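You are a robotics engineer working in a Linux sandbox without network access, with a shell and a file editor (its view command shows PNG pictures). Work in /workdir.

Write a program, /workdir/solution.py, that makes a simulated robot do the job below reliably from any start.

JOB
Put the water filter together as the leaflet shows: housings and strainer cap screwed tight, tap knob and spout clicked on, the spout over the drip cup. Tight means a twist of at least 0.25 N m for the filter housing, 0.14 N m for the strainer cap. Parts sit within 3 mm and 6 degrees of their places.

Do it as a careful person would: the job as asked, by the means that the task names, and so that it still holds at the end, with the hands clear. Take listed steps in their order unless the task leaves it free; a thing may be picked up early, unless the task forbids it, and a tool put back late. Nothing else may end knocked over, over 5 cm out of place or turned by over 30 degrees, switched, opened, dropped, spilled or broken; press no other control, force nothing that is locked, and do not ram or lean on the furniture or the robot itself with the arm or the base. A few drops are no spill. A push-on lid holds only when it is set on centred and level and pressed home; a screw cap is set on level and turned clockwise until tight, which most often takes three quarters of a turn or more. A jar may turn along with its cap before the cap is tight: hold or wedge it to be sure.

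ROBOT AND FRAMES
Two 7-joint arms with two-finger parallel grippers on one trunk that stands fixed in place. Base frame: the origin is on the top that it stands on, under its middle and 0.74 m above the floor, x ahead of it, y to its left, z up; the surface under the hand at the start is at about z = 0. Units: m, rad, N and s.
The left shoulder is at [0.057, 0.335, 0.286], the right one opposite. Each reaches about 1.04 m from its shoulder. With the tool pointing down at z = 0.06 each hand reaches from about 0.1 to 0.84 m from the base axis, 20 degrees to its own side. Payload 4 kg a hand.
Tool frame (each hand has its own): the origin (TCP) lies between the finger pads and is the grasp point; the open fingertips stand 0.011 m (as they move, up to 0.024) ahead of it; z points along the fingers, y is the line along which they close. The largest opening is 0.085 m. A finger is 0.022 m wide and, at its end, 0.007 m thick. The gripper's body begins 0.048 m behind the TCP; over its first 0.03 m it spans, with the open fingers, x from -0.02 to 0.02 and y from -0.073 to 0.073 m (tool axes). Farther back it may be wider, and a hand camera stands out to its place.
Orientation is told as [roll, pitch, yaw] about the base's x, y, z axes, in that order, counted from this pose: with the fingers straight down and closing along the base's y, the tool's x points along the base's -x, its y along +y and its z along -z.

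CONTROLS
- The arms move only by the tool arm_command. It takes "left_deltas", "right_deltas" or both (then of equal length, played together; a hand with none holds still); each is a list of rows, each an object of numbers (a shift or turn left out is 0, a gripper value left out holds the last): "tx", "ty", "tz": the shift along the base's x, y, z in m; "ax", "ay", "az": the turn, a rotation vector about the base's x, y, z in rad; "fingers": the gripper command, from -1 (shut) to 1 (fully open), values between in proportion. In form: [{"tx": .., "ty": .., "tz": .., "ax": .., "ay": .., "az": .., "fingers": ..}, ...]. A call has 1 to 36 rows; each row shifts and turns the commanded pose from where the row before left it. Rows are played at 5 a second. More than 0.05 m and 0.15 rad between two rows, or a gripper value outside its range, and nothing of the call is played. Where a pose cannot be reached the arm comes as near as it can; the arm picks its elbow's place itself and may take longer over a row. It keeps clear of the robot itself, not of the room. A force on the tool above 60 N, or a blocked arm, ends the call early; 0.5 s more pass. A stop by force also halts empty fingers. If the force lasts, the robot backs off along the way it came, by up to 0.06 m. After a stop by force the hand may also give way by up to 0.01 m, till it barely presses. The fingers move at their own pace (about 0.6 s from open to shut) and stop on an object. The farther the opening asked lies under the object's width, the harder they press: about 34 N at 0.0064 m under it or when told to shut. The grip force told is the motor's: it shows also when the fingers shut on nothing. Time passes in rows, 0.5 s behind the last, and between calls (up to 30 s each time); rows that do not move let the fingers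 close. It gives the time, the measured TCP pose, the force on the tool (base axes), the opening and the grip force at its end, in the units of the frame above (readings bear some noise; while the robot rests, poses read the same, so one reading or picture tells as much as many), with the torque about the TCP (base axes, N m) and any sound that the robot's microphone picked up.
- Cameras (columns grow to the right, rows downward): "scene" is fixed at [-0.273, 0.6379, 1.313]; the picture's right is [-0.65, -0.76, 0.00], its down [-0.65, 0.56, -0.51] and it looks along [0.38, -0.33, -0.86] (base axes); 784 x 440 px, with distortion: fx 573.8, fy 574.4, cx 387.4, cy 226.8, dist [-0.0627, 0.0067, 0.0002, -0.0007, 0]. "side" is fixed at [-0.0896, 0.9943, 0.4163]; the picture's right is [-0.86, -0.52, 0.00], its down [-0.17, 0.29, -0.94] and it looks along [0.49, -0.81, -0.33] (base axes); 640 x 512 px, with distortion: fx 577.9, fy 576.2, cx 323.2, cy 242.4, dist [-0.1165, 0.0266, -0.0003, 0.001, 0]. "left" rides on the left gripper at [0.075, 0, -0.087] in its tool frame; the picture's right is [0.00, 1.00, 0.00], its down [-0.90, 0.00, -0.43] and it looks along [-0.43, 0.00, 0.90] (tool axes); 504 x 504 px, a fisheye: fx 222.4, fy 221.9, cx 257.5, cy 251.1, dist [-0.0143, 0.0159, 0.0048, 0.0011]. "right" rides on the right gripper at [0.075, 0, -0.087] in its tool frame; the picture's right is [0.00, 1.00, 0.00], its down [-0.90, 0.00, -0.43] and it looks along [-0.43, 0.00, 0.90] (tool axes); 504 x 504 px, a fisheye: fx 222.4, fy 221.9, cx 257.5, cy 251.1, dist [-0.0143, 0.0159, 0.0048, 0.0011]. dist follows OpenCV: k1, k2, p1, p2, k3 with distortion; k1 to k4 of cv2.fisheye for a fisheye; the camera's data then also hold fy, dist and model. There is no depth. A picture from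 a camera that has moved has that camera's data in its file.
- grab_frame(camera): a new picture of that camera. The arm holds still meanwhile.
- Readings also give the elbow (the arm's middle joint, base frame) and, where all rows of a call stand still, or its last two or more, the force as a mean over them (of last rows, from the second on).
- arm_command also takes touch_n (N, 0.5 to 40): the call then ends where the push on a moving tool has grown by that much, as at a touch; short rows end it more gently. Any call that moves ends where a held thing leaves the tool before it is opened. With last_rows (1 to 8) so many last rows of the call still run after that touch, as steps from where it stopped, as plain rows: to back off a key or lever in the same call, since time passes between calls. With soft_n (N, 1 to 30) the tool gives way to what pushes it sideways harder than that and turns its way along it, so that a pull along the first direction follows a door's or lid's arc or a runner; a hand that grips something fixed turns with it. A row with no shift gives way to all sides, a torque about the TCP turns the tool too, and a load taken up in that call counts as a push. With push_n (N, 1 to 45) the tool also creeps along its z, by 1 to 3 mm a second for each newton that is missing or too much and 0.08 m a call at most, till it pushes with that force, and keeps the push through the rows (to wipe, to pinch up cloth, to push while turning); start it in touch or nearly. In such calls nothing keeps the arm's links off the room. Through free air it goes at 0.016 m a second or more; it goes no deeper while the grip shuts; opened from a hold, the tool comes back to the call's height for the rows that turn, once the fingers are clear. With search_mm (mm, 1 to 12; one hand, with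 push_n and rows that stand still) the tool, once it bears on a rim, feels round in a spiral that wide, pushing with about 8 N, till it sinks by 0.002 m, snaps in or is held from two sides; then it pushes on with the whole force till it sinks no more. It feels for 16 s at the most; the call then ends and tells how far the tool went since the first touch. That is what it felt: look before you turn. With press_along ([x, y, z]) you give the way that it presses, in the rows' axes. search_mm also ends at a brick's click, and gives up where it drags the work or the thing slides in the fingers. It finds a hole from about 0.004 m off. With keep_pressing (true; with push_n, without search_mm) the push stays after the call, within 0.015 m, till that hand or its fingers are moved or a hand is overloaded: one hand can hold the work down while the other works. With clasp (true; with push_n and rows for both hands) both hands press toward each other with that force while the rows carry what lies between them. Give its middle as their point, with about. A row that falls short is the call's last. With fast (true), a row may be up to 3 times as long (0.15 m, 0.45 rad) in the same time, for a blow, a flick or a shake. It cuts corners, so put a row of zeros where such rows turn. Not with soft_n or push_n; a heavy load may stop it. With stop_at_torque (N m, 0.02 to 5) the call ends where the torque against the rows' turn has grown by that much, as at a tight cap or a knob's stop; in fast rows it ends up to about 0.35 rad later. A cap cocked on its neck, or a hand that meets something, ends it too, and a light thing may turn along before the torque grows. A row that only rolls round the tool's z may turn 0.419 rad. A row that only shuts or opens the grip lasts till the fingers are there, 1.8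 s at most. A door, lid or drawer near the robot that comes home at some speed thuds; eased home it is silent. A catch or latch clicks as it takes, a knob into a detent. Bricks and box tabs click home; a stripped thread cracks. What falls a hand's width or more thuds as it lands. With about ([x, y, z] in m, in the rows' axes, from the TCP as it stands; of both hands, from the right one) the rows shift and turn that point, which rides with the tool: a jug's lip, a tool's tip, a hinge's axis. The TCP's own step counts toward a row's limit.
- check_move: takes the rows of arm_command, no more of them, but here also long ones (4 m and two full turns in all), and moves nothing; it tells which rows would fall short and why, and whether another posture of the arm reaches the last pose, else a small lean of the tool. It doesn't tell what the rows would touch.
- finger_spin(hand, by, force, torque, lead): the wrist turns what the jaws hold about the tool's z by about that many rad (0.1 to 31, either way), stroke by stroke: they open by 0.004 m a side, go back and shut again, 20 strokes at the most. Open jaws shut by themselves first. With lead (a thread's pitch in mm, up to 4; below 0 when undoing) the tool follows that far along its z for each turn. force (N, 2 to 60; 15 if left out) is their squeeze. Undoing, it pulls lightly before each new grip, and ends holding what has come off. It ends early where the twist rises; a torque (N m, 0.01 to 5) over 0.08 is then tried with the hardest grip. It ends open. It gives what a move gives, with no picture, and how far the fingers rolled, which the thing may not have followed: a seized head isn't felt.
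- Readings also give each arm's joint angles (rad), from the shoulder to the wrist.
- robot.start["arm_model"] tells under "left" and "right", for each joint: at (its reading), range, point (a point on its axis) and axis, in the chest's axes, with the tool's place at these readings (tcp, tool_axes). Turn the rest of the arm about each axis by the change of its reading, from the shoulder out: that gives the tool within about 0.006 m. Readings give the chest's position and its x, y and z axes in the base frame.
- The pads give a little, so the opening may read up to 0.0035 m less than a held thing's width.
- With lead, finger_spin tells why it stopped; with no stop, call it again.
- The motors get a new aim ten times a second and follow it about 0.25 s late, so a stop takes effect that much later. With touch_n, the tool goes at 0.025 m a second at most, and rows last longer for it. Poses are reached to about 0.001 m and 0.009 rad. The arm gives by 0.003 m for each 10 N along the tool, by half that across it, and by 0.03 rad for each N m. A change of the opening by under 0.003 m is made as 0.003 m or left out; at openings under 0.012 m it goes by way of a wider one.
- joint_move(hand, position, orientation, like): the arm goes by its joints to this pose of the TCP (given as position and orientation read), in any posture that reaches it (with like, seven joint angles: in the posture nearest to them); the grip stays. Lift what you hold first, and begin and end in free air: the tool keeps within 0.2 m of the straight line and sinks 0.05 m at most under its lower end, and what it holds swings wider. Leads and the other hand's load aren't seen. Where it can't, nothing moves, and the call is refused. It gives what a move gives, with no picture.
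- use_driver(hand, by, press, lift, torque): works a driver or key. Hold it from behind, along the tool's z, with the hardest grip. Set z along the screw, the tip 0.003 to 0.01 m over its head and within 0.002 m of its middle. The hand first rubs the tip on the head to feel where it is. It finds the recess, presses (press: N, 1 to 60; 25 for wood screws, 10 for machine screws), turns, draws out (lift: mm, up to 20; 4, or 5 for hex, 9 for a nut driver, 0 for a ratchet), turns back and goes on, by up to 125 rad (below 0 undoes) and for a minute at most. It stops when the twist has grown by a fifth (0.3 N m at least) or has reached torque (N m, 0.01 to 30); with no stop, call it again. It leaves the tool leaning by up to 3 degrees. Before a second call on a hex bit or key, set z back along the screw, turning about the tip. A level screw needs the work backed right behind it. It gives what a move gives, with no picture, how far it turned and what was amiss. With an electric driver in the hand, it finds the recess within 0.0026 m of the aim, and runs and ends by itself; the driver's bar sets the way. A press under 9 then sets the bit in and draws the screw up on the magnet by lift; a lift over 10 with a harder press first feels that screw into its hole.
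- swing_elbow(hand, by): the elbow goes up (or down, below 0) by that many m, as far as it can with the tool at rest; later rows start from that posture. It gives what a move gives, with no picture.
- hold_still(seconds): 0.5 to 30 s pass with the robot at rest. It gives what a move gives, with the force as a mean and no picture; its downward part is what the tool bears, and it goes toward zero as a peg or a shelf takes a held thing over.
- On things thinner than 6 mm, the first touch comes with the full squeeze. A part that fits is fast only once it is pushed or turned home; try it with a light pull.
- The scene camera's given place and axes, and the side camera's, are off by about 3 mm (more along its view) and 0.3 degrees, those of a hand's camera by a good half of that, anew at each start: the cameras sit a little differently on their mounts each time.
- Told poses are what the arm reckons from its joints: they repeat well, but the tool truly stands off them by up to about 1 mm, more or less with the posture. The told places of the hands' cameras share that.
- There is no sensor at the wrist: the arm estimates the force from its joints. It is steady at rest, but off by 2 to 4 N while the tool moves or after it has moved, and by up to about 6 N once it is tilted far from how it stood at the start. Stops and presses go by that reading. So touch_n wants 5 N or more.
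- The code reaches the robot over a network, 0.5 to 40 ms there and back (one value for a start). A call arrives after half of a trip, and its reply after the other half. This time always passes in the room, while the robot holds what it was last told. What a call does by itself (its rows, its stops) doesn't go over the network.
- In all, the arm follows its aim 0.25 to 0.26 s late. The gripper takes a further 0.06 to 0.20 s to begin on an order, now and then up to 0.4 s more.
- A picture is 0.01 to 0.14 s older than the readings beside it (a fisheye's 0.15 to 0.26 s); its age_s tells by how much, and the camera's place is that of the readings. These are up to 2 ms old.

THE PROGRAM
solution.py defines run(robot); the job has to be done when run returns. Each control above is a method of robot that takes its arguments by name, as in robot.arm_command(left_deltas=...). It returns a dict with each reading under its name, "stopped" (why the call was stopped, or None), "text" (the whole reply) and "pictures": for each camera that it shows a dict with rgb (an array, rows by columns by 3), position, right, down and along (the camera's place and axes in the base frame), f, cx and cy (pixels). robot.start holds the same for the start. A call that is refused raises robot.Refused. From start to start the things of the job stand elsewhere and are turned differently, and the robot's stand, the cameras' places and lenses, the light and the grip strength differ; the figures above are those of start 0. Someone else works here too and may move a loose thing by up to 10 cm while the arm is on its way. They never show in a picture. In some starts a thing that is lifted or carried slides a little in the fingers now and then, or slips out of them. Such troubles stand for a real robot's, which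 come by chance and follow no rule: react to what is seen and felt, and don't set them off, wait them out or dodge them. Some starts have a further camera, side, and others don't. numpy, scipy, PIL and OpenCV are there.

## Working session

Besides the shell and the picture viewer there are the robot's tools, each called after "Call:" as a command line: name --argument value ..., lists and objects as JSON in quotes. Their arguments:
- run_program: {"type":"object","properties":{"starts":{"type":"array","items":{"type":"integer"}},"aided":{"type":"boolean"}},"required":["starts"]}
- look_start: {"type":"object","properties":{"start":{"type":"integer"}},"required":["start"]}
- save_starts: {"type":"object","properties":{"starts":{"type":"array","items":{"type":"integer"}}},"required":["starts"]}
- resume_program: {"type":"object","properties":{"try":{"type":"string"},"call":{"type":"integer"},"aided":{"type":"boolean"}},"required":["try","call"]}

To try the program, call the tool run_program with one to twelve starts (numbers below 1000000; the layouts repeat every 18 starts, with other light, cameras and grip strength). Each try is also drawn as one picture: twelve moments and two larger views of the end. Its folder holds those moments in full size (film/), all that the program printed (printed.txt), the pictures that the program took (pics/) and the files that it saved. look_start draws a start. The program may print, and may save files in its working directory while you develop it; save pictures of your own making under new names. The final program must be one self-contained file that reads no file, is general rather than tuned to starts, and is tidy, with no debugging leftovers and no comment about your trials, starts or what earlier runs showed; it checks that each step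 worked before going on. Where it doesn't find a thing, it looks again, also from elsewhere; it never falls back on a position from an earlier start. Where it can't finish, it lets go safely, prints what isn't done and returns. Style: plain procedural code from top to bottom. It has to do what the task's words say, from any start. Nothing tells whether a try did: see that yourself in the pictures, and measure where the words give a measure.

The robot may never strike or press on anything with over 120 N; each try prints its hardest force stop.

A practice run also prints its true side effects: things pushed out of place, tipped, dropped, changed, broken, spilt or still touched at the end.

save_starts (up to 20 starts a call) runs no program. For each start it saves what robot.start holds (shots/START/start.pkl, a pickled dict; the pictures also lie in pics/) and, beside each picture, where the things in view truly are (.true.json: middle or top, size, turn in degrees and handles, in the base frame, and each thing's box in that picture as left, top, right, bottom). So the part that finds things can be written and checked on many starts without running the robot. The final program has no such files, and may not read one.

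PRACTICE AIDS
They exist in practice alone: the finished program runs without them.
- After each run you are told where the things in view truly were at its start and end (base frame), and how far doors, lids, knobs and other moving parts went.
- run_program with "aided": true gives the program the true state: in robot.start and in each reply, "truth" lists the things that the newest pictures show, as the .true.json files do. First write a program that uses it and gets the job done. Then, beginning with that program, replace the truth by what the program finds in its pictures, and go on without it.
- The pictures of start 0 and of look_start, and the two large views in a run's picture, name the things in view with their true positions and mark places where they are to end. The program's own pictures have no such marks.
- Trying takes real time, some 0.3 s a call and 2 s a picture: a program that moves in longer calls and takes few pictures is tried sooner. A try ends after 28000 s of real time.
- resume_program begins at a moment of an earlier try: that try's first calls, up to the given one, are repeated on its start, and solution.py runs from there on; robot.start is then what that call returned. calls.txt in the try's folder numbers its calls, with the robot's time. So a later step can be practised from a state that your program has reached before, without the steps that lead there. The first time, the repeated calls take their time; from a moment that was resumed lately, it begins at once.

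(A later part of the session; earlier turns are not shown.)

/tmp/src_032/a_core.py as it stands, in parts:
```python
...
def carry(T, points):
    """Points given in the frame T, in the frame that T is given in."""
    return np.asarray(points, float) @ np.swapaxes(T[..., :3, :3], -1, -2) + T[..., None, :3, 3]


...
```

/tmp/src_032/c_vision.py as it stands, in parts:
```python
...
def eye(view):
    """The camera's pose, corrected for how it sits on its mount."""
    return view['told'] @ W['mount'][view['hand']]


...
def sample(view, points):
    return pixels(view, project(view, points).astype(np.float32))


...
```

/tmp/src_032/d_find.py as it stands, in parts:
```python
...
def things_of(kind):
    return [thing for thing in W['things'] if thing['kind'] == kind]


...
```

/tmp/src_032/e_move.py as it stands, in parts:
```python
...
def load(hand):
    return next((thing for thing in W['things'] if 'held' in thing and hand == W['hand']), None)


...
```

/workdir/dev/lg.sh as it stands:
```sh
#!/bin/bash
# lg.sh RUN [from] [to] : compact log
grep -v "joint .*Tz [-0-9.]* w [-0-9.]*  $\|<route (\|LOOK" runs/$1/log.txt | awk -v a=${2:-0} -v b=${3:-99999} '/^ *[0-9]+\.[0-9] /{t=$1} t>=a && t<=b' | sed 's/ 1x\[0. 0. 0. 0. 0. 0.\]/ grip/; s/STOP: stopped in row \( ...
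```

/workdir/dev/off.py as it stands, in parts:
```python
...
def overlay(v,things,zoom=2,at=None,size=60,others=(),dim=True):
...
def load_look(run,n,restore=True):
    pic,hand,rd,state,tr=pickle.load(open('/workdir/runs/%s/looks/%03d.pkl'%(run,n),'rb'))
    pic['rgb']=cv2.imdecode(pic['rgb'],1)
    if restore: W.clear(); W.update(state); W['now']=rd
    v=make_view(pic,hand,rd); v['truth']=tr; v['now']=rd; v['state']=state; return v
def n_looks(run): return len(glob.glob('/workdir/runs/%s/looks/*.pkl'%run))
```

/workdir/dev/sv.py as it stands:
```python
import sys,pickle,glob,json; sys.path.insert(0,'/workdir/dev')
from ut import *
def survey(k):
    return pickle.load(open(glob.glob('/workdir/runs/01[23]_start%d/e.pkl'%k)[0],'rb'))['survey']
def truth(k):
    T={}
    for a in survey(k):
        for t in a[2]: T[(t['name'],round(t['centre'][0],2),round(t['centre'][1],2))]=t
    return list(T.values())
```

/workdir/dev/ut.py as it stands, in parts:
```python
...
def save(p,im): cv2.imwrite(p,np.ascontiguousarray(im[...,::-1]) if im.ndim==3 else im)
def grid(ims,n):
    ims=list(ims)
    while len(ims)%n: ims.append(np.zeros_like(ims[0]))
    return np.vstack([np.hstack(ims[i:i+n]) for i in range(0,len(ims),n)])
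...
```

Call:
run_program --starts '[52,53,54,55,56,57,58,59]' --aided true

```text
start 52: the program ran to its end; ended at 802 s after 339 calls; force stops 0; side effects: none; picture: runs/033_start52/film.png
truly, at the start (base frame, m): water filter base middle [0.296, -0.166, 0.029], turned -84.0 degrees; sealing ring middle [0.2, 0.21, 0.015], turned -90.0 degrees; sediment cartridge middle [0.292, 0.135, 0.052], turned -90.0 degrees; sealing ring middle [0.2, 0.122, 0.015], turned -90.0 degrees; carbon cartridge middle [0.186, -0.671, 0.048], turned 164.0 degrees; sealing ring middle [0.194, -0.43, 0.015], turned -96.0 degrees; mineral cartridge middle [0.069, 0.212, 0.048], turned 90.0 degrees; mesh strainer middle [0.172, -0.103, 0.016], turned -5.0 degrees; drip cup middle [0.356, -0.67, 0.012], turned -171.0 degrees; filter housing middle [0.42, 0.312, 0.027], turned 159.0 degrees; filter housing middle [0.379, 0.191, 0.031], turned -86.0 degrees; filter housing middle [0.501, -0.497, 0.027], turned 67.0 degrees; strainer cap middle [0.555, 0.184, 0.015], turned 100.0 degrees; spout middle [0.334, -0.56, 0.071], turned -96.0 degrees; tap knob middle [0.262, -0.49, 0.015], turned 177.0 degrees; water filter leaflet middle [0.551, -0.134, 0.133], turned -89.0 degrees
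truly, at the end (base frame, m): water filter base middle [0.296, -0.166, 0.029], turned -84.0 degrees; sealing ring middle [0.2, 0.21, 0.015], turned -90.0 degrees; sediment cartridge middle [0.292, 0.135, 0.052], turned -90.0 degrees; sealing ring middle [0.2, 0.122, 0.015], turned -90.0 degrees; carbon cartridge middle [0.186, -0.671, 0.048], turned 164.0 degrees; sealing ring middle [0.194, -0.43, 0.015], turned -96.0 degrees; mineral cartridge middle [0.069, 0.212, 0.048], turned 90.0 degrees; mesh strainer middle [0.172, -0.103, 0.016], turned -5.0 degrees; drip cup middle [0.356, -0.67, 0.012], turned -171.0 degrees; filter housing middle [0.42, 0.312, 0.027], turned 159.0 degrees; filter housing middle [0.379, 0.191, 0.031], turned -86.0 degrees; filter housing middle [0.501, -0.497, 0.027], turned 67.0 degrees; strainer cap middle [0.555, 0.184, 0.015], turned 100.0 degrees; spout middle [0.289, -0.275, 0.047], turned 120.0 degrees; tap knob middle [0.262, -0.49, 0.015], turned 177.0 degrees
Not fitted: spout
sim 802 s, cpu 178 s, 221 MB, 339 calls

start 53: the program ran to its end; ended at 474 s after 238 calls; force stops 0; side effects: none; picture: runs/033_start53/film.png
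truly, at the start (base frame, m): water filter base middle [0.254, -0.192, 0.029], turned 100.0 degrees; sealing ring middle [0.2, 0.21, 0.015], turned -90.0 degrees; sediment cartridge middle [0.305, 0.105, 0.052], turned 75.0 degrees; sealing ring middle [0.2, 0.122, 0.015], turned -90.0 degrees; carbon cartridge middle [0.05, -0.603, 0.048], turned -119.0 degrees; sealing ring middle [0.2, -0.465, 0.015], turned -90.0 degrees; mineral cartridge middle [0.068, 0.048, 0.048], turned -93.0 degrees; mesh strainer middle [0.059, -0.129, 0.016], turned 74.0 degrees; drip cup middle [0.1, -0.431, 0.012], turned -22.0 degrees; filter housing middle [0.489, 0.161, 0.027], turned -125.0 degrees; filter housing middle [0.374, 0.064, 0.031], turned 179.0 degrees; filter housing middle [0.547, -0.534, 0.027], turned 95.0 degrees; strainer cap middle [0.307, 0.331, 0.015], turned -50.0 degrees; spout middle [0.353, -0.58, 0.071], turned -90.0 degrees; tap knob middle [0.261, -0.551, 0.015], turned -4.0 degrees; water filter leaflet middle [0.542, -0.19, 0.133], turned -90.0 degrees
truly, at the end (base frame, m): water filter base middle [0.254, -0.192, 0.029], turned 100.0 degrees; sealing ring middle [0.2, 0.21, 0.015], turned -90.0 degrees; sediment cartridge middle [0.305, 0.105, 0.052], turned 75.0 degrees; sealing ring middle [0.2, 0.122, 0.015], turned -90.0 degrees; carbon cartridge middle [0.05, -0.603, 0.048], turned -119.0 degrees; sealing ring middle [0.2, -0.465, 0.015], turned -90.0 degrees; mineral cartridge middle [0.068, 0.048, 0.048], turned -93.0 degrees; mesh strainer middle [0.059, -0.129, 0.016], turned 74.0 degrees; drip cup middle [0.1, -0.431, 0.012], turned -22.0 degrees; filter housing middle [0.489, 0.161, 0.027], turned -125.0 degrees; filter housing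 middle [0.374, 0.064, 0.031], turned 179.0 degrees; filter housing middle [0.547, -0.534, 0.027], turned 95.0 degrees; strainer cap middle [0.307, 0.331, 0.015], turned -50.0 degrees; spout middle [0.227, -0.065, 0.104], turned 101.0 degrees; tap knob middle [0.261, -0.551, 0.015], turned -4.0 degrees
The water filter is put together.
sim 474 s, cpu 44 s, 175 MB, 238 calls

start 54: the program ran to its end; ended at 622 s after 287 calls; force stops 0; side effects: none; picture: runs/033_start54/film.png
truly, at the start (base frame, m): water filter base middle [0.334, 0.061, 0.029], turned -79.0 degrees; sealing ring middle [0.25, 0.46, 0.015], turned -90.0 degrees; sediment cartridge middle [0.382, 0.346, 0.052], turned -55.0 degrees; sealing ring middle [0.25, 0.372, 0.015], turned -90.0 degrees; carbon cartridge middle [0.413, -0.25, 0.052], turned 2.0 degrees; sealing ring middle [0.228, -0.208, 0.015], turned -85.0 degrees; mineral cartridge middle [0.4, 0.455, 0.052], turned -56.0 degrees; mesh strainer middle [0.392, 0.525, 0.016], turned -93.0 degrees; drip cup middle [0.55, -0.222, 0.012], turned 90.0 degrees; filter housing middle [0.586, 0.382, 0.027], turned -34.0 degrees; filter housing middle [0.138, 0.477, 0.027], turned -111.0 degrees; filter housing middle [0.383, -0.453, 0.027], turned -33.0 degrees; strainer cap middle [0.179, 0.16, 0.015], turned 72.0 degrees; spout middle [0.389, -0.31, 0.071], turned -85.0 degrees; tap knob middle [0.366, -0.262, 0.015], turned 9.0 degrees; water filter leaflet middle [0.603, 0.064, 0.133], turned -89.0 degrees
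truly, at the end (base frame, m): water filter base middle [0.334, 0.061, 0.029], turned -79.0 degrees; sealing ring middle [0.25, 0.46, 0.015], turned -90.0 degrees; sediment cartridge middle [0.382, 0.346, 0.052], turned -55.0 degrees; sealing ring middle [0.25, 0.372, 0.015], turned -90.0 degrees; carbon cartridge middle [0.413, -0.25, 0.052], turned 2.0 degrees; sealing ring middle [0.228, -0.208, 0.015], turned -85.0 degrees; mineral cartridge middle [0.4, 0.455, 0.052], turned -56.0 degrees; mesh strainer middle [0.392, 0.525, 0.016], turned -93.0 degrees; drip cup middle [0.55, -0.222, 0.012], turned 90.0 degrees; filter housing middle [0.586, 0.382, 0.027], turned -34.0 degrees; filter housing middle [0.138, 0.477, 0.027], turned -111.0 degrees; filter housing middle [0.383, -0.453, 0.027], turned -33.0 degrees; strainer cap middle [0.179, 0.16, 0.015], turned 72.0 degrees; spout middle [0.328, -0.107, 0.026], turned 136.0 degrees; tap knob middle [0.366, -0.262, 0.015], turned 9.0 degrees
Not fitted: spout
sim 622 s, cpu 81 s, 198 MB, 287 calls

start 55: the program ran to its end; ended at 808 s after 367 calls; force stops 0; side effects: none; picture: runs/033_start55/film.png
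truly, at the start (base frame, m): water filter base middle [0.35, 0.067, 0.029], turned -92.0 degrees; sealing ring middle [0.248, 0.452, 0.015], turned -93.0 degrees; sediment cartridge middle [0.312, 0.388, 0.052], turned 48.0 degrees; sealing ring middle [0.243, 0.364, 0.015], turned -93.0 degrees; carbon cartridge middle [0.285, -0.382, 0.052], turned 104.0 degrees; sealing ring middle [0.256, -0.239, 0.015], turned -89.0 degrees; mineral cartridge middle [0.19, 0.547, 0.048], turned 38.0 degrees; mesh strainer middle [0.173, 0.455, 0.008], turned -114.0 degrees; drip cup middle [0.176, -0.005, 0.012], turned -17.0 degrees; filter housing middle [0.295, 0.579, 0.027], turned 141.0 degrees; filter housing middle [0.58, 0.353, 0.027], turned 75.0 degrees; filter housing middle [0.153, -0.177, 0.027], turned -89.0 degrees; strainer cap middle [0.176, 0.138, 0.015], turned -67.0 degrees; spout middle [0.411, -0.351, 0.071], turned -89.0 degrees; tap knob middle [0.328, -0.282, 0.015], turned 17.0 degrees; water filter leaflet middle [0.592, 0.06, 0.133], turned -90.0 degrees
truly, at the end (base frame, m): water filter base middle [0.35, 0.067, 0.029], turned -92.0 degrees; sealing ring middle [0.248, 0.452, 0.015], turned -93.0 degrees; sediment cartridge middle [0.312, 0.388, 0.052], turned 48.0 degrees; sealing ring middle [0.243, 0.364, 0.015], turned -93.0 degrees; carbon cartridge middle [0.274, -0.391, 0.052], turned 100.0 degrees; sealing ring middle [0.254, -0.245, 0.015], turned -92.0 degrees; mineral cartridge middle [0.19, 0.547, 0.048], turned 38.0 degrees; mesh strainer middle [0.173, 0.455, 0.008], turned -114.0 degrees; drip cup middle [0.176, -0.005, 0.012], turned -17.0 degrees; filter housing middle [0.295, 0.579, 0.027], turned 141.0 degrees; filter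 housing middle [0.58, 0.353, 0.027], turned 75.0 degrees; filter housing middle [0.153, -0.177, 0.027], turned -89.0 degrees; strainer cap middle [0.176, 0.138, 0.015], turned -67.0 degrees; spout middle [0.436, -0.305, 0.014], turned -14.0 degrees; tap knob middle [0.322, -0.293, 0.015], turned 13.0 degrees
Not fitted: spout
sim 808 s, cpu 98 s, 174 MB, 367 calls

start 56: the program ran to its end; ended at 555 s after 259 calls; force stops 0; side effects: none; picture: runs/033_start56/film.png
truly, at the start (base frame, m): water filter base middle [0.342, -0.14, 0.029], turned -90.0 degrees; sealing ring middle [0.25, 0.26, 0.015], turned -90.0 degrees; sediment cartridge middle [0.359, 0.172, 0.052], turned 175.0 degrees; sealing ring middle [0.25, 0.172, 0.015], turned -90.0 degrees; carbon cartridge middle [0.261, -0.502, 0.052], turned 32.0 degrees; sealing ring middle [0.25, -0.415, 0.015], turned -90.0 degrees; mineral cartridge middle [0.314, 0.349, 0.048], turned 74.0 degrees; mesh strainer middle [0.326, 0.118, 0.02], turned 24.0 degrees; drip cup middle [0.159, -0.601, 0.012], turned -8.0 degrees; filter housing middle [0.533, 0.216, 0.027], turned -101.0 degrees; filter housing middle [0.199, -0.027, 0.027], turned -103.0 degrees; filter housing middle [0.174, -0.223, 0.027], turned 111.0 degrees; strainer cap middle [0.581, 0.334, 0.015], turned 52.0 degrees; spout middle [0.403, -0.53, 0.071], turned -90.0 degrees; tap knob middle [0.333, -0.411, 0.015], turned -100.0 degrees; water filter leaflet middle [0.604, -0.091, 0.133], turned -91.0 degrees
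truly, at the end (base frame, m): water filter base middle [0.342, -0.14, 0.029], turned -90.0 degrees; sealing ring middle [0.25, 0.26, 0.015], turned -90.0 degrees; sediment cartridge middle [0.359, 0.172, 0.052], turned 175.0 degrees; sealing ring middle [0.25, 0.172, 0.015], turned -90.0 degrees; carbon cartridge middle [0.261, -0.502, 0.052], turned 32.0 degrees; sealing ring middle [0.25, -0.415, 0.015], turned -90.0 degrees; mineral cartridge middle [0.314, 0.349, 0.048], turned 74.0 degrees; mesh strainer middle [0.326, 0.118, 0.02], turned 24.0 degrees; drip cup middle [0.159, -0.601, 0.012], turned -8.0 degrees; filter housing middle [0.533, 0.216, 0.027], turned -101.0 degrees; filter housing middle [0.199, -0.027, 0.027], turned -103.0 degrees; filter housing middle [0.174, -0.223, 0.027], turned 111.0 degrees; strainer cap middle [0.581, 0.334, 0.015], turned 52.0 degrees; spout middle [0.283, -0.296, 0.036], turned 53.0 degrees; tap knob middle [0.333, -0.411, 0.015], turned -100.0 degrees
Not fitted: spout
sim 555 s, cpu 64 s, 203 MB, 259 calls

start 57: the program ran to its end; ended at 622 s after 315 calls; force stops 0; side effects: none; picture: runs/033_start57/film.png
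truly, at the start (base frame, m): water filter base middle [0.343, -0.148, 0.029], turned -87.0 degrees; sealing ring middle [0.242, 0.25, 0.015], turned -88.0 degrees; sediment cartridge middle [0.343, 0.197, 0.052], turned -175.0 degrees; sealing ring middle [0.245, 0.162, 0.015], turned -88.0 degrees; carbon cartridge middle [0.202, -0.227, 0.048], turned -155.0 degrees; sealing ring middle [0.25, -0.415, 0.015], turned -90.0 degrees; mineral cartridge middle [0.174, -0.12, 0.048], turned -4.0 degrees; mesh strainer middle [0.454, 0.096, 0.02], turned -42.0 degrees; drip cup middle [0.299, -0.541, 0.016], turned -115.0 degrees; filter housing middle [0.211, 0.367, 0.027], turned -34.0 degrees; filter housing middle [0.384, 0.37, 0.027], turned -1.0 degrees; filter housing middle [0.31, -0.665, 0.027], turned -14.0 degrees; strainer cap middle [0.406, 0.257, 0.019], turned -25.0 degrees; spout middle [0.403, -0.53, 0.071], turned -90.0 degrees; tap knob middle [0.371, -0.467, 0.015], turned 4.0 degrees; water filter leaflet middle [0.603, -0.087, 0.133], turned -89.0 degrees
truly, at the end (base frame, m): water filter base middle [0.343, -0.148, 0.029], turned -87.0 degrees; sealing ring middle [0.242, 0.25, 0.015], turned -88.0 degrees; sediment cartridge middle [0.343, 0.197, 0.052], turned -175.0 degrees; sealing ring middle [0.245, 0.162, 0.015], turned -88.0 degrees; carbon cartridge middle [0.202, -0.227, 0.048], turned -155.0 degrees; sealing ring middle [0.25, -0.415, 0.015], turned -90.0 degrees; mineral cartridge middle [0.174, -0.12, 0.048], turned -4.0 degrees; mesh strainer middle [0.454, 0.096, 0.02], turned -42.0 degrees; drip cup middle [0.299, -0.541, 0.016], turned -115.0 degrees; filter housing middle [0.211, 0.367, 0.027], turned -34.0 degrees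; filter housing middle [0.384, 0.37, 0.027], turned -1.0 degrees; filter housing middle [0.31, -0.665, 0.027], turned -14.0 degrees; strainer cap middle [0.406, 0.257, 0.019], turned -25.0 degrees; spout middle [0.354, -0.285, 0.104], turned -77.0 degrees; tap knob middle [0.371, -0.467, 0.015], turned 4.0 degrees
The water filter is put together.
sim 622 s, cpu 61 s, 199 MB, 315 calls

start 58: the program ran to its end; ended at 604 s after 280 calls; force stops 0; side effects: none; picture: runs/033_start58/film.png
truly, at the start (base frame, m): water filter base middle [0.287, -0.172, 0.029], turned -88.0 degrees; sealing ring middle [0.193, 0.249, 0.015], turned -91.0 degrees; sediment cartridge middle [0.284, 0.172, 0.052], turned -91.0 degrees; sealing ring middle [0.191, 0.161, 0.015], turned -91.0 degrees; carbon cartridge middle [0.213, -0.635, 0.052], turned 150.0 degrees; sealing ring middle [0.175, -0.502, 0.015], turned -87.0 degrees; mineral cartridge middle [0.108, -0.032, 0.048], turned 41.0 degrees; mesh strainer middle [0.521, 0.227, 0.016], turned 33.0 degrees; drip cup middle [0.557, -0.558, 0.012], turned 136.0 degrees; filter housing middle [0.282, 0.347, 0.027], turned 170.0 degrees; filter housing middle [0.323, 0.256, 0.031], turned 153.0 degrees; filter housing middle [0.357, -0.541, 0.031], turned -171.0 degrees; strainer cap middle [0.162, -0.123, 0.015], turned 49.0 degrees; spout middle [0.334, -0.608, 0.071], turned -87.0 degrees; tap knob middle [0.263, -0.508, 0.015], turned -161.0 degrees; water filter leaflet middle [0.516, -0.204, 0.133], turned -89.0 degrees
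truly, at the end (base frame, m): water filter base middle [0.287, -0.172, 0.029], turned -88.0 degrees; sealing ring middle [0.193, 0.249, 0.015], turned -91.0 degrees; sediment cartridge middle [0.284, 0.172, 0.052], turned -91.0 degrees; sealing ring middle [0.191, 0.161, 0.015], turned -91.0 degrees; carbon cartridge middle [0.213, -0.635, 0.052], turned 150.0 degrees; sealing ring middle [0.175, -0.502, 0.015], turned -87.0 degrees; mineral cartridge middle [0.108, -0.032, 0.048], turned 41.0 degrees; mesh strainer middle [0.521, 0.227, 0.016], turned 33.0 degrees; drip cup middle [0.557, -0.558, 0.012], turned 136.0 degrees; filter housing middle [0.282, 0.347, 0.027], turned 170.0 degrees; filter housing middle [0.323, 0.256, 0.031], turned 153.0 degrees; filter housing middle [0.357, -0.541, 0.031], turned -171.0 degrees; strainer cap middle [0.162, -0.123, 0.015], turned 49.0 degrees; spout middle [0.269, -0.281, 0.047], turned 117.0 degrees; tap knob middle [0.263, -0.508, 0.015], turned -161.0 degrees
Not fitted: spout
sim 604 s, cpu 67 s, 200 MB, 280 calls

start 59: the program ran to its end; ended at 569 s after 258 calls; force stops 0; side effects: none; picture: runs/033_start59/film.png
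truly, at the start (base frame, m): water filter base middle [0.342, -0.14, 0.029], turned -90.0 degrees; sealing ring middle [0.25, 0.26, 0.015], turned -90.0 degrees; sediment cartridge middle [0.354, 0.216, 0.052], turned 34.0 degrees; sealing ring middle [0.25, 0.172, 0.015], turned -90.0 degrees; carbon cartridge middle [0.187, -0.337, 0.048], turned -14.0 degrees; sealing ring middle [0.258, -0.449, 0.015], turned -91.0 degrees; mineral cartridge middle [0.087, 0.029, 0.048], turned 20.0 degrees; mesh strainer middle [0.552, 0.222, 0.016], turned 22.0 degrees; drip cup middle [0.166, -0.228, 0.012], turned -89.0 degrees; filter housing middle [0.156, -0.06, 0.027], turned 177.0 degrees; filter housing middle [0.406, 0.225, 0.031], turned -143.0 degrees; filter housing middle [0.438, -0.48, 0.031], turned -177.0 degrees; strainer cap middle [0.451, 0.131, 0.019], turned 32.0 degrees; spout middle [0.409, -0.567, 0.071], turned -91.0 degrees; tap knob middle [0.361, -0.505, 0.015], turned -114.0 degrees; water filter leaflet middle [0.595, -0.13, 0.133], turned -91.0 degrees
truly, at the end (base frame, m): water filter base middle [0.342, -0.14, 0.029], turned -90.0 degrees; sealing ring middle [0.25, 0.26, 0.015], turned -90.0 degrees; sediment cartridge middle [0.354, 0.216, 0.052], turned 34.0 degrees; sealing ring middle [0.25, 0.172, 0.015], turned -90.0 degrees; carbon cartridge middle [0.187, -0.337, 0.048], turned -14.0 degrees; sealing ring middle [0.258, -0.45, 0.015], turned -91.0 degrees; mineral cartridge middle [0.087, 0.029, 0.048], turned 20.0 degrees; mesh strainer middle [0.552, 0.222, 0.016], turned 22.0 degrees; drip cup middle [0.166, -0.228, 0.012], turned -89.0 degrees; filter housing middle [0.156, -0.06, 0.027], turned 177.0 degrees; filter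 housing middle [0.406, 0.225, 0.031], turned -143.0 degrees; filter housing middle [0.438, -0.481, 0.031], turned -178.0 degrees; strainer cap middle [0.451, 0.131, 0.019], turned 32.0 degrees; spout middle [0.345, -0.359, 0.01], turned 158.0 degrees; tap knob middle [0.361, -0.505, 0.015], turned -114.0 degrees
Not fitted: spout
sim 569 s, cpu 81 s, 198 MB, 258 calls
```

```bash
cd /workdir; for k in 52 54 55 56 57 58 59; do echo "== $k"; grep -E "FORCED|<plan_move|<plan_nudge|<pick|<put |<follow_parts|<find_parts \(spou|<follow_load|<nudge" runs/033_start$k/log.txt | sed 's/  */ /g' | cut -c1-150 | awk 'NR>4' | head -22; done
```

```text
== 52
 145.7 FORCED DROP look spout
 149.3 <put False 
 236.1 <find_parts (spou) spou@[319. -65. 43.] err [ 30.1 209.9 -3.9] tilt 87.2/95 m0.30 [cpu 5.3]
 236.1 <plan_move None 
 236.1 <plan_nudge None [cpu 2.5]
 236.1 <nudge False [cpu 2.5]
 324.4 <find_parts (spou) spou@[ 304. -291. 44.] err [ 14.6 -15.5 -3.3] tilt 87.1/95 m0.28 [cpu 5.3]
 324.4 <plan_move None [cpu 1.6]
 324.4 <plan_nudge None [cpu 3.2]
 324.4 <nudge False [cpu 3.2]
 576.7 <find_parts (spou) spou@[ 244. -233. 67.] err [-45.3 41.5 19.6] tilt 2.0/95 m0.33 [cpu 3.0]
 576.7 <plan_move (2.111,right,<[ 232. -255.7 115.5] 12deg>,0.01,None) 
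 608.9 <follow_parts spou spou@[ 244. -233. 67.] err [-45.3 41.5 19.6] tilt 2.0/95 m0.33 
 772.6 <pick False [cpu 47.3]
== 54
 149.8 FORCED DROP look spout
 153.9 <put False 
 240.0 <find_parts (spou) spou@[ 340. -117. 30.] err [2.4 0.6 2. ] tilt 87.9/90 m0.49 [cpu 3.8]
 240.0 <plan_move None 
 240.0 <plan_nudge (right,<[ 427.8 -130.8 37.7] 46deg>,[-0. 0. 0.],False) [cpu 6.3]
 270.6 <follow_parts None spou@[ 341. -117. 30.] err [3.2 0.8 1.8] tilt 88.3/90 m0.43 
 276.2 <follow_parts None spou@[ 343. -116. 29.] err [4.6 1.9 1.2] tilt 89.2/90 m0.37 
 374.3 <find_parts (spou) spou@[ 331. -107. 29.] err [2.9 0.2 2.8] tilt 88.5/85 m0.40 [cpu 9.9]
 374.3 <nudge True [cpu 22.5]
 374.3 <plan_move None 
 374.3 <plan_nudge None [cpu 5.2]
 374.3 <nudge False [cpu 5.2]
 460.8 <plan_move None 
 460.8 <plan_nudge None [cpu 5.0]
 460.8 <nudge False [cpu 5.0]
 537.2 <plan_move None 
 537.2 <plan_nudge None [cpu 4.7]
 537.2 <nudge False [cpu 4.7]
== 55
 147.4 FORCED DROP swing spout
 149.8 <put False 
 236.4 <find_parts (spou) spou@[ 387. -254. 28.] err [ 1.4 2.4 -1.6] tilt 89.4/90 m0.42 [cpu 4.1]
 236.4 <plan_move None [cpu 1.5]
 236.4 <plan_nudge (right,<[ 421.1 -231. 39.1] 17deg>,[ 0. -0. 0.],False) [cpu 8.9]
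 265.0 <follow_parts None spou@[ 387. -255. 29.] err [ 1.4 1. -1.4] tilt 89.0/90 m0.41 
 270.2 <follow_parts None spou@[ 389. -253. 29.] err [ 3.1 2.7 -1.4] tilt 89.0/90 m0.34 
 304.7 <find_parts (spou) spou@[ 406. -280. 36.] err [ 3.4 0.2 10.7] tilt 82.5/90 m0.42 [cpu 3.0]
 304.7 <nudge True [cpu 12.2]
 304.7 <plan_move None [cpu 1.4]
 304.7 <plan_nudge (right,<[ 439. -263.4 42.4] 17deg>,[ 0. -0. 0.],False) [cpu 7.7]
 325.0 <follow_parts None spou@[ 404. -280. 36.] err [ 0.8 -0.1 10.8] tilt 82.1/90 m0.30 
 330.0 <follow_parts None spou@[ 402. -280. 36.] err [-1.3 -0. 10.8] tilt 82.1/90 m0.28 
 368.4 <find_parts (spou) spou@[ 426. -294. 10.] err [ 4.4 -0.3 -4.2] tilt 86.7/94 m0.47 [cpu 1.6]
 368.4 <nudge True [cpu 9.7]
 368.4 <plan_move None [cpu 1.4]
 368.4 <plan_nudge None [cpu 6.9]
 368.4 <nudge False [cpu 6.9]
 441.9 <plan_move None [cpu 1.5]
 441.9 <plan_nudge (right,<[ 468.8 -288.8 34.8] 17deg>,[-0. -0. 0.],False) [cpu 7.5]
 464.0 <follow_parts None spou@[ 425. -295. 13.] err [ 2.7 -0.8 -1. ] tilt 86.7/94 m0.38 
 469.4 <follow_parts None spou@[ 425. -295. 13.] err [ 2.9 -1. -1. ] tilt 86.6/94 m0.35 
== 56
 146.1 FORCED DROP look spout
 150.2 <put False 
 237.4 <find_parts (spou) spou@[ 286. -294. 36.] err [3.5 1.8 0.2] tilt 61.7/121 m0.35 [cpu 7.7]
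 237.4 <plan_move None 
 237.4 <plan_nudge None [cpu 1.7]
 237.4 <nudge False [cpu 1.7]
 326.9 <plan_move None 
 326.9 <plan_nudge None [cpu 1.6]
 326.9 <nudge False [cpu 1.6]
 399.9 <plan_move None 
 399.9 <plan_nudge None [cpu 1.5]
 399.9 <nudge False [cpu 1.5]
 472.9 <plan_move None 
 472.9 <plan_nudge None [cpu 1.5]
 472.9 <nudge False [cpu 1.5]
== 57
 138.6 FORCED DROP swing spout
 141.2 <put False 
 233.0 <find_parts (spou) spou@[ 370. -413. 13.] err [ 0.5 -0.3 0.4] tilt 87.4/88 m0.50 [cpu 4.0]
 233.0 <plan_move (7.159,right,<[ 414.5 -402.9 38. ] 3deg>,0.022,<[180. -74.9 14.4] 87deg>) [cpu 1.8]
 257.7 <follow_parts None spou@[ 371. -414. 13.] err [ 1.7 -1. 0.3] tilt 87.3/88 m0.43 
 262.9 <follow_parts None spou@[ 370. -414. 13.] err [ 0.8 -0.6 0.4] tilt 87.1/88 m0.42 
 271.1 <pick True 
 280.1 <follow_load True spou@[142. -7. 160.] err [-1.1 0.3 -0. ] tilt 86.6/88 m0.15 
 287.8 <follow_load False spou@[142. -8. 163.] err [-1.2 -0.9 3.3] tilt 87.1/88 m0.18 
 304.0 <put True [cpu 1.2]
 304.0 <plan_move (4.899,right,<[180. -26.8 31. ] 38deg>,0.022,<[ 391.4 -275.4 37.9] 0deg>) [cpu 1.1]
 314.4 <follow_parts None spou@[144. -7. 11.] err [ 0.3 -1.5 1.2] tilt 87.3/94 m0.30 
 319.9 <follow_parts None spou@[144. -6. 12.] err [-0.3 -0.4 1.7] tilt 86.5/94 m0.31 
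 327.9 <pick True 
 338.1 <follow_load True spou@[ 360. -296. 218.] err [ 0.6 -1.3 -0.5] tilt 0.4/0 m0.44 
 346.2 <follow_load True spou@[ 359. -296. 218.] err [ 0.2 -0.8 -1. ] tilt 0.5/0 m0.14 
 360.8 <put True [cpu 1.5]
 360.8 <plan_move (1.567,right,<[ 395.6 -284. 88.2] 20deg>,0.022,None) 
 379.9 <follow_parts None spou@[ 355. -289. 106.] err [-2. 11.6 2.5] tilt 0.0/5 m0.36 
 388.8 <pick True 
 391.0 <follow_load False spou@[ 354. -279. 218.] err [0.1 3.9 6.6] tilt 0.3/4 m0.22 
 398.7 <follow_load False spou@[ 353. -285. 211.] err [-0.7 -2.3 -0.8] tilt 12.0/4 m0.18 
== 58
 142.8 FORCED DROP look spout
 146.5 <put False 
 234.7 <find_parts (spou) spou@[221. 235. 70.] err [-47.6 516.3 23.4] tilt 2.0/95 m0.29 [cpu 2.9]
 234.7 <plan_move (0.966,right,<[193.2 237.4 119.7] 2deg>,0.01,None) 
 265.2 <follow_parts spou spou@[221. 235. 70.] err [-47.6 516.3 23.4] tilt 2.0/95 m0.29 
 371.4 <find_parts (spou) spou@[ 272. -282. 44.] err [ 2.6 -1. -2.9] tilt 87.3/95 m0.47 [cpu 6.4]
 371.4 <pick False [cpu 12.7]
 371.4 <plan_move None 
 371.4 <plan_nudge None 
 371.4 <nudge False 
 450.8 <plan_move None 
 450.8 <plan_nudge None 
 450.8 <nudge False 
 523.3 <plan_move None 
 523.3 <plan_nudge None 
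 523.3 <nudge False 
== 59
 142.0 FORCED DROP swing spout
 145.3 <put False 
 238.2 <find_parts (spou) spou@[ 349. -360. 11.] err [ 3.7 -0.9 1. ] tilt 85.3/94 m0.36 [cpu 3.3]
 238.2 <plan_move None [cpu 1.3]
 238.2 <plan_nudge None [cpu 5.6]
 238.2 <nudge False [cpu 5.6]
 329.3 <plan_move None 
 329.3 <plan_nudge None [cpu 6.1]
 329.3 <nudge False [cpu 6.1]
 406.5 <plan_move None 
 406.5 <plan_nudge None [cpu 5.8]
 406.5 <nudge False [cpu 5.8]
 483.5 <plan_move None 
 483.5 <plan_nudge None [cpu 5.6]
 483.5 <nudge False [cpu 5.6]
```

```bash
cd /workdir && cat dev/off.py && cat dev/t45.py && python - <<'E'
from PIL import Image
import glob
ims=[]
for k in (52,54,55,56,58,59):
    fs=sorted(glob.glob(f'runs/033_start{k}/film/*'))
    print(k,fs[-3:])
E
```

```text
import sys,pickle,time; sys.path.insert(0,'/workdir/dev')
from sv import survey as load_survey, truth, save, grid
import glob
for f in sorted(glob.glob('/workdir/src/[a-y]_*.py')): exec(compile(open(f).read(),f,'exec'))
NAME={'sealing ring':'ring','filter housing':'housing','mesh strainer':'strainer','strainer cap':'cap','tap knob':'knob','drip cup':'cup','water filter base':'base','water filter leaflet':'leaflet','cartridge tray':'tray','spout tray':'tray'}
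def true_pose(t):
    kind=NAME.get(t['name'],t['name']); c=np.array(t['centre']); y=np.radians(t['yaw'])
    if kind=='base': T=pose((*c[:2],0),spin(Z,y))
    elif kind=='tray': T=pose((*c[:2],0),spin(Z,y+np.pi/2))
    elif kind=='leaflet': T=pose((*c[:2],0),spin(Z,y+np.pi/2))@pose((-.0965,0,0))
    elif kind=='spout': T=pose((*c[:2],.004),spin(Z,y+np.pi/2))@pose((.040,0,0),spin(Y,-.035))
    elif t['tilt']>60: T=pose(c,spin(Z,y)@spin(Y,np.pi/2))
    else: T=pose(c)
    return dict(kind=kind,pose=T)
def setup(k):
    W.clear(); load_arms(pickle.load(open('/workdir/shots/%d/start.pkl'%k,'rb'))); W['mount']={h:np.eye(4) for h in HANDS}
def views_of(k):
    return [make_view(p,HANDS[i//6],r) for i,(p,r,_) in enumerate(load_survey(k))]
def rgb_of(v,dim=True):
    im=v['image'][...,:3].astype(float); m=1-v['image'][...,3:]/255
    if dim: im=im*(1-.5*m)+m*np.array([60,0,60])
    return np.clip(im,0,255).astype(np.uint8)
def overlay(v,things,zoom=2,at=None,size=60,others=(),dim=True):
    im=rgb_of(v,dim); o=np.zeros(2)
    if at is not None:
        c=project(v,np.array(at,float)); o=np.round(c)-size; im=cv2.warpAffine(im,np.array([[1,0,-o[0]],[0,1,-o[1]]],float),(2*size,2*size))
    im=cv2.resize(im,None,fx=zoom,fy=zoom,interpolation=cv2.INTER_CUBIC)
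    for t in things:
        P,out,px,off,cl=edges(t,v,2,others)
        for uv,c in zip((project(v,P)-o+.5)*zoom-.5,cl):
            cv2.circle(im,(int(uv[0]*16),int(uv[1]*16)),16,(255,255,0) if c>.4 else (255,0,255),-1,16,4)
    return im

def load_look(run,n,restore=True):
    pic,hand,rd,state,tr=pickle.load(open('/workdir/runs/%s/looks/%03d.pkl'%(run,n),'rb'))
    pic['rgb']=cv2.imdecode(pic['rgb'],1)
    if restore: W.clear(); W.update(state); W['now']=rd
    v=make_view(pic,hand,rd); v['truth']=tr; v['now']=rd; v['state']=state; return v
def n_looks(run): return len(glob.glob('/workdir/runs/%s/looks/*.pkl'%run))
__name__='x'; exec(open('/workdir/dev/off.py').read())
ims=[]
for a in sys.argv[1:]:
    run,n=a.split(':'); v=load_look(run,int(n)); im=overlay(v,[t for t in W['things'] if t['kind']=='housing' and 'seat' not in t],1,dim=False); cv2.putText(im,a[4:],(2,14),0,.5,(255,255,0)); ims.append(im)
save('/workdir/dev/a.png',grid(ims,3))
52 ['runs/033_start52/film/09_548s.png', 'runs/033_start52/film/10_670s.png', 'runs/033_start52/film/11_802s.png']
54 ['runs/033_start54/film/09_425s.png', 'runs/033_start54/film/10_536s.png', 'runs/033_start54/film/11_622s.png']
55 ['runs/033_start55/film/09_543s.png', 'runs/033_start55/film/10_678s.png', 'runs/033_start55/film/11_808s.png']
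56 ['runs/033_start56/film/09_400s.png', 'runs/033_start56/film/10_498s.png', 'runs/033_start56/film/11_555s.png']
58 ['runs/033_start58/film/09_412s.png', 'runs/033_start58/film/10_514s.png', 'runs/033_start58/film/11_604s.png']
59 ['runs/033_start59/film/09_387s.png', 'runs/033_start59/film/10_501s.png', 'runs/033_start59/film/11_569s.png']
```

```bash
cd /workdir && cat > dev/t77.py <<'E'
# best view of the (true) spout in the last looks of each run
__name__='x'; exec(open('/workdir/dev/off.py').read())
ims=[]
for run in sys.argv[1:]:
    N=n_looks(run); best=None
    for n in range(max(0,N-26),N):
        v=load_look(run,n); t=[t for t in v['truth'] if t['name']=='spout']
        if not t: continue
        c=np.array(t[0]['centre']); d=np.linalg.norm(eye(v)[:3,3]-c)+1-sample(v,c[None,None])[1][0,0]
        if best is None or d<best[0]: best=d,n,c
    v=load_look(run,best[1]); im=overlay(v,things_of('spout'),2,at=best[2],size=90,dim=False); cv2.putText(im,run[4:]+':%d'%best[1],(2,14),0,.5,(255,255,0)); ims.append(im)
save('/workdir/dev/a.png',grid(ims,3))
E
python dev/t77.py 033_start{52,54,55,56,58,59}
```

```text
(no output)
```

View /workdir/dev/a.png

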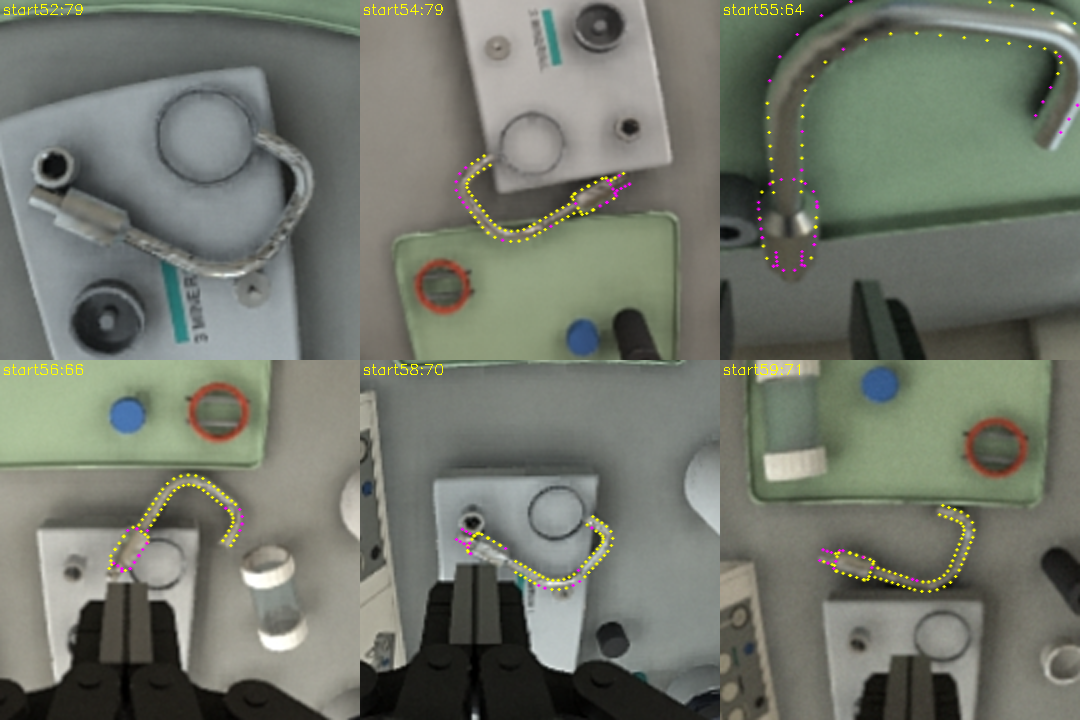

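```bash
cd /workdir && cat dev/ed.py; grep -E "FORCED|<plan_move|<pick|<put |<follow_parts|<find_parts \(spou|<follow_load|<set_down|<click|HEARD" runs/033_start53/log.txt | sed 's/  */ /g' | cut -c1-150 | awk 'NR>4'; grep -E "<plan_move|<pick|<put |<follow_parts|<follow_load|<set_down|<click|HEARD" runs/033_start57/log.txt | sed 's/  */ /g' | cut -c1-150 | awk '$1>360'
python - <<'E'
__name__='x'; import sys; exec(open('/workdir/dev/off.py').read())
for run in ('033_start53','033_start57'):
    last=None
    for n in range(14,n_looks(run)):
        pic,hand,rd,state,tr=pickle.load(open('/workdir/runs/%s/looks/%03d.pkl'%(run,n),'rb'))
        t=[t for t in tr if t['name']=='spout']
        b=[b for b in state['things'] if b['kind']=='spout']
        if t and b and 'held' not in b[0] and b[0]['pose'][2,2]>.9 and t[0]['centre'][2]>.09:
            T=b[0]['pose']; s=(run,round(rd['time']),t[0]['centre'],t[0]['yaw'],t[0]['tilt'],'bel',np.round(carry(T,[(-.037,0,.068)])[0],3),round(np.degrees(np.arctan2(T[1,0],T[0,0]))-90))
            print(*s)
E
```

```text
def sub(p,a,b,n=1):
    s=open('/workdir/src/'+p).read(); assert s.count(a)>=1,(p,a); assert n==0 or s.count(a)==n,(p,a,s.count(a)); open('/workdir/src/'+p,'w').write(s.replace(a,b))
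def redef(p,name,text):
    import re
    s=open('/workdir/src/'+p).read(); a=s.index('def %s('%name); m=re.search(r'\n\n\n(?=\S)',s[a:]); b=a+m.start() if m else len(s.rstrip())
    open('/workdir/src/'+p,'w').write(s[:a]+text.strip('\n')+s[b:])
 144.2 FORCED DROP swing spout
 146.9 <put False 
 235.0 <find_parts (spou) spou@[377. -28. 9.] err [-1.5 0.8 -1.3] tilt 86.6/94 m0.53 [cpu 4.3]
 235.0 <plan_move (7.927,left,<[338. -35.2 31.7] 21deg>,0.022,<[356.4 365.3 14.4] 87deg>) [cpu 1.7]
 276.3 <follow_parts None spou@[378. -27. 9.] err [-1.3 1.6 -1.1] tilt 86.4/94 m0.34 
 281.8 <follow_parts None spou@[377. -27. 9.] err [-2.1 1.6 -0.9] tilt 86.4/94 m0.32 
 289.9 <pick True 
 294.9 <follow_load True spou@[430. 344. 161.] err [-1.6 0.6 -0.9] tilt 87.1/94 m0.17 
 305.2 <follow_load True spou@[430. 343. 161.] err [-1.6 0.4 0.1] tilt 87.1/94 m0.12 
 317.4 <set_down True 
 321.6 <put True [cpu 1.0]
 321.6 <plan_move (3.877,right,<[392.3 329.4 28.5] 47deg>,0.022,<[189.9 -72.3 36.8] 0deg>) [cpu 1.3]
 342.2 <follow_parts None spou@[433. 347. 11.] err [1.2 3.7 1.1] tilt 87.2/94 m0.30 
 348.1 <follow_parts None spou@[432. 345. 12.] err [0.2 2.4 1.5] tilt 87.1/94 m0.28 
 356.2 <pick True 
 366.4 <follow_load True spou@[226. -66. 218.] err [-0.2 2.3 -1.5] tilt 0.2/3 m0.17 
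 372.7 <follow_load True spou@[226. -67. 218.] err [-0.2 1.1 -1.1] tilt 1.0/3 m0.13 
 389.2 <set_down True 
 393.1 <put True [cpu 1.7]
 393.1 <plan_move (0.4571,left,<[197.5 -73. 153.4] 0deg>,0.01,None) 
 412.1 <follow_parts None spou@[229. -66. 105.] err [-3.5 0.2 2.1] tilt 0.0/5 m0.54 
 419.9 <pick True 
 421.9 <follow_load True spou@[227. -68. 218.] err [-3.4 -0.6 2.8] tilt 0.1/5 m0.20 
 427.4 <follow_load True spou@[226. -67. 217.] err [-3.9 -0.5 1.8] tilt 1.8/5 m0.13 
 438.2 <set_down True 
 439.9 #221 arm_c l 6x[0. 0. 0. 0. 0. 0.] {'push_n': 24, 'press_along': [0, 0, -1]} -> [195.3 -71.3 152.1] F [-1.1 6. 22.6] Tz -0.10 w 9.9 HEARD snap
 439.9 <click_home True 
 444.6 <put True [cpu 1.2]
 360.8 <put True [cpu 1.5]
 360.8 <plan_move (1.567,right,<[ 395.6 -284. 88.2] 20deg>,0.022,None) 
 379.9 <follow_parts None spou@[ 355. -289. 106.] err [-2. 11.6 2.5] tilt 0.0/5 m0.36 
 388.8 <pick True 
 391.0 <follow_load False spou@[ 354. -279. 218.] err [0.1 3.9 6.6] tilt 0.3/4 m0.22 
 398.7 <follow_load False spou@[ 353. -285. 211.] err [-0.7 -2.3 -0.8] tilt 12.0/4 m0.18 
 419.6 <set_down True 
 425.5 <click_home True 
 429.5 <put True [cpu 1.5]
 520.5 <plan_move (1.834,right,<[ 389.3 -282.6 88.4] 20deg>,0.022,None) 
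 550.2 <follow_parts None spou@[ 353. -266. 106.] err [1.7 0.9 2.8] tilt 0.0/5 m0.35 
 559.0 <pick True 
 561.5 <follow_load False spou@[ 353. -278. 218.] err [-1.1 2.5 0.3] tilt 0.1/2 m0.20 
 568.0 <follow_load False spou@[ 353. -282. 217.] err [-0.9 -2.1 -0.7] tilt 7.3/2 m0.19 
 581.0 <set_down True 
 582.7 #296 arm_c r 6x[0. 0. 0. 0. 0. 0.] {'push_n': 24, 'press_along': [0, 0, -1]} -> [ 392.2 -283.8 87.5] F [-6.7 -0.1 22.4] Tz -0.01 w 21.6 HEARD s
 582.7 <click_home True 
 587.1 <put True [cpu 1.3]
033_start53 412 [0.232, -0.066, 0.103] 98.0 5 bel [ 0.227 -0.068  0.105] -260
033_start53 446 [0.227, -0.065, 0.104] 101.0 0 bel [ 0.226 -0.065  0.106] -259
033_start53 452 [0.227, -0.065, 0.104] 101.0 0 bel [ 0.226 -0.065  0.106] -259
033_start53 460 [0.227, -0.065, 0.104] 101.0 0 bel [ 0.226 -0.065  0.106] -259
033_start53 467 [0.227, -0.065, 0.104] 101.0 0 bel [ 0.226 -0.065  0.106] -259
033_start57 380 [0.357, -0.301, 0.103] -55.0 5 bel [ 0.36  -0.298  0.106] -57
033_start57 430 [0.35, -0.269, 0.103] -97.0 4 bel [ 0.354 -0.279  0.106] -87
033_start57 441 [0.351, -0.267, 0.103] -99.0 5 bel [ 0.354 -0.279  0.106] -87
033_start57 449 [0.351, -0.267, 0.103] -99.0 5 bel [ 0.354 -0.279  0.106] -87
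033_start57 457 [0.351, -0.267, 0.103] -99.0 5 bel [ 0.354 -0.279  0.106] -87
033_start57 550 [0.351, -0.267, 0.103] -99.0 5 bel [ 0.353 -0.273  0.106] -92
033_start57 588 [0.354, -0.285, 0.104] -77.0 0 bel [ 0.353 -0.278  0.106] -87
033_start57 599 [0.354, -0.285, 0.104] -77.0 0 bel [ 0.353 -0.279  0.106] -87
033_start57 607 [0.354, -0.285, 0.104] -77.0 0 bel [ 0.353 -0.279  0.106] -87
033_start57 615 [0.354, -0.285, 0.104] -77.0 0 bel [ 0.353 -0.279  0.106] -87
```

```bash
cd /workdir && W=190 dev/lg.sh 029_start73 975 1030 | grep -v LOOK | head -60
```

```text
 975.6 #496 l 1x[-0.1 0. 0.2 0.1 0.1 -0. ] -> [381.6 26.5 199.5] F [-1.8 -0.8 0.2] Tz -0.05 w 65.5 
 975.6 <screw True turns 3 
 976.7 <follow_base True base@[349. 68. 29.] err [1.3 1.3 0.4] tilt 0.1/0 yaw -91.3/-91.0 m0.76 
 976.7 <sits True hous@[382. 27. 94.] err [1.4 0.4 0.4] tilt 0.1/0 m0.76 
 976.7 <finish None 
 976.7 <advance True 
 976.7 >advance 9
 976.7 <plan_move (5.318,left,<[188.8 449.4 28.8] 44deg>,0.017,<[ 580. -250. 16.] 0deg>) [cpu 5.1]
 976.7 >pick stra left <[188.8 449.4 28.8] 44deg> 0.017
 976.7 >calibrate_hand left
 976.7 <calibrate_hand None True [0.1 0.7 2.3] [0. 0.5 0.2] 
 987.3 #501 l grip -> [220.4 435.1 167.6] F [ 1.3 -0.4 2.2] Tz -0.24 w 25.5 
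 988.3 <follow_parts None stra@[173. 456. 8.] err [0. 1.3 0.4] tilt 89.9/90 m0.57 
 989.2 #504 l 1x[0. 0. 6.3 0. 0. 0. ] -> [220.2 435.1 173.4] F [0.5 0.6 0.5] Tz -0.25 w 25.5 
 989.2 <pick False 
 989.2 <advance True [cpu 5.3]
 989.2 >advance 9
 989.2 <plan_move (5.284,left,<[189.1 449.2 28.8] 44deg>,0.017,<[ 580. -250. 16.] 0deg>) [cpu 5.3]
 989.2 >pick stra left <[189.1 449.2 28.8] 44deg> 0.017
 989.2 >calibrate_hand left
 989.2 <calibrate_hand None True [0.1 0.7 2.3] [0. 0.5 0.2] 
 996.0 #506 l grip -> [220.9 435.3 167.4] F [0.3 1.5 4.3] Tz 0.05 w 25.5 
 997.0 <follow_parts None stra@[174. 456. 8.] err [0.5 1. 0.5] tilt 89.9/90 m0.58 
1002.0 #509 l 21x[ 0.2 -0.8 -102.6 -0.1 0.1 -0.5] {'touch_n': 7} -> [220.8 435.2 64.4] F [ 0.8 -0.8 5.1] Tz -0.17 w 25.5 
1003.0 <follow_parts None stra@[173. 456. 9.] err [-0.1 1.2 0.6] tilt 89.8/90 m0.37 
1004.5 #512 l 4x[ 0. 0. 109.4 0. 0. 0. ] -> [221. 435. 174.4] F [0.6 1.8 1.9] Tz 0.11 w 25.5 
1004.5 <pick False 
1004.5 <advance True [cpu 5.6]
1004.5 >advance 9
1004.5 <plan_move (5.116,left,<[189.3 449.7 28.8] 44deg>,0.017,<[ 580. -250. 16.] 0deg>) [cpu 5.3]
1004.5 >pick stra left <[189.3 449.7 28.8] 44deg> 0.017
1004.5 >calibrate_hand left
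1004.5 <calibrate_hand None True [0.1 0.7 2.3] [0. 0.5 0.2] 
1011.3 #514 l grip -> [221.3 436.6 167.3] F [0. 1.2 4.8] Tz -0.09 w 25.5 
1012.3 <follow_parts None stra@[173. 456. 8.] err [-0.1 1.3 0.5] tilt 89.9/90 m0.60 
1013.3 #517 l 1x[0. 0. 6.7 0. 0. 0. ] -> [221.1 436.6 173.4] F [0.4 1.7 0.7] Tz -0.03 w 25.5 
1013.3 <pick False 
1013.3 <advance True [cpu 5.4]
1013.3 >advance 9
1013.3 <plan_move (5.283,left,<[188.9 449. 28.8] 44deg>,0.017,<[ 580. -250. 16.] 0deg>) [cpu 5.1]
1013.3 >pick stra left <[188.9 449. 28.8] 44deg> 0.017
1013.3 >calibrate_hand left
1013.3 <calibrate_hand None True [0.1 0.7 2.3] [0. 0.5 0.2] 
1019.9 #519 l grip -> [221.2 434.6 167.7] F [0.5 0.4 2.9] Tz 0.03 w 25.5 
1021.0 <follow_parts None stra@[173. 456. 8.] err [0.1 1.3 0.5] tilt 89.9/90 m0.58 
1025.9 #522 l 21x[ -0.5 0.1 -102.9 -0.1 -0.3 -0.3] {'touch_n': 7} -> [220.5 435.3 64.4] F [0.9 0.7 5.1] Tz 0.05 w 25.5 
1026.9 <follow_parts None stra@[172. 456. 9.] err [-0.7 1.3 0.6] tilt 89.8/90 m0.44 
1027.8 #525 l 1x[-0.1 0.2 0.2 0. 0.4 0.7] -> [220.6 435.4 64.4] F [0.5 0.9 4.2] Tz 0.00 w 25.5 
```

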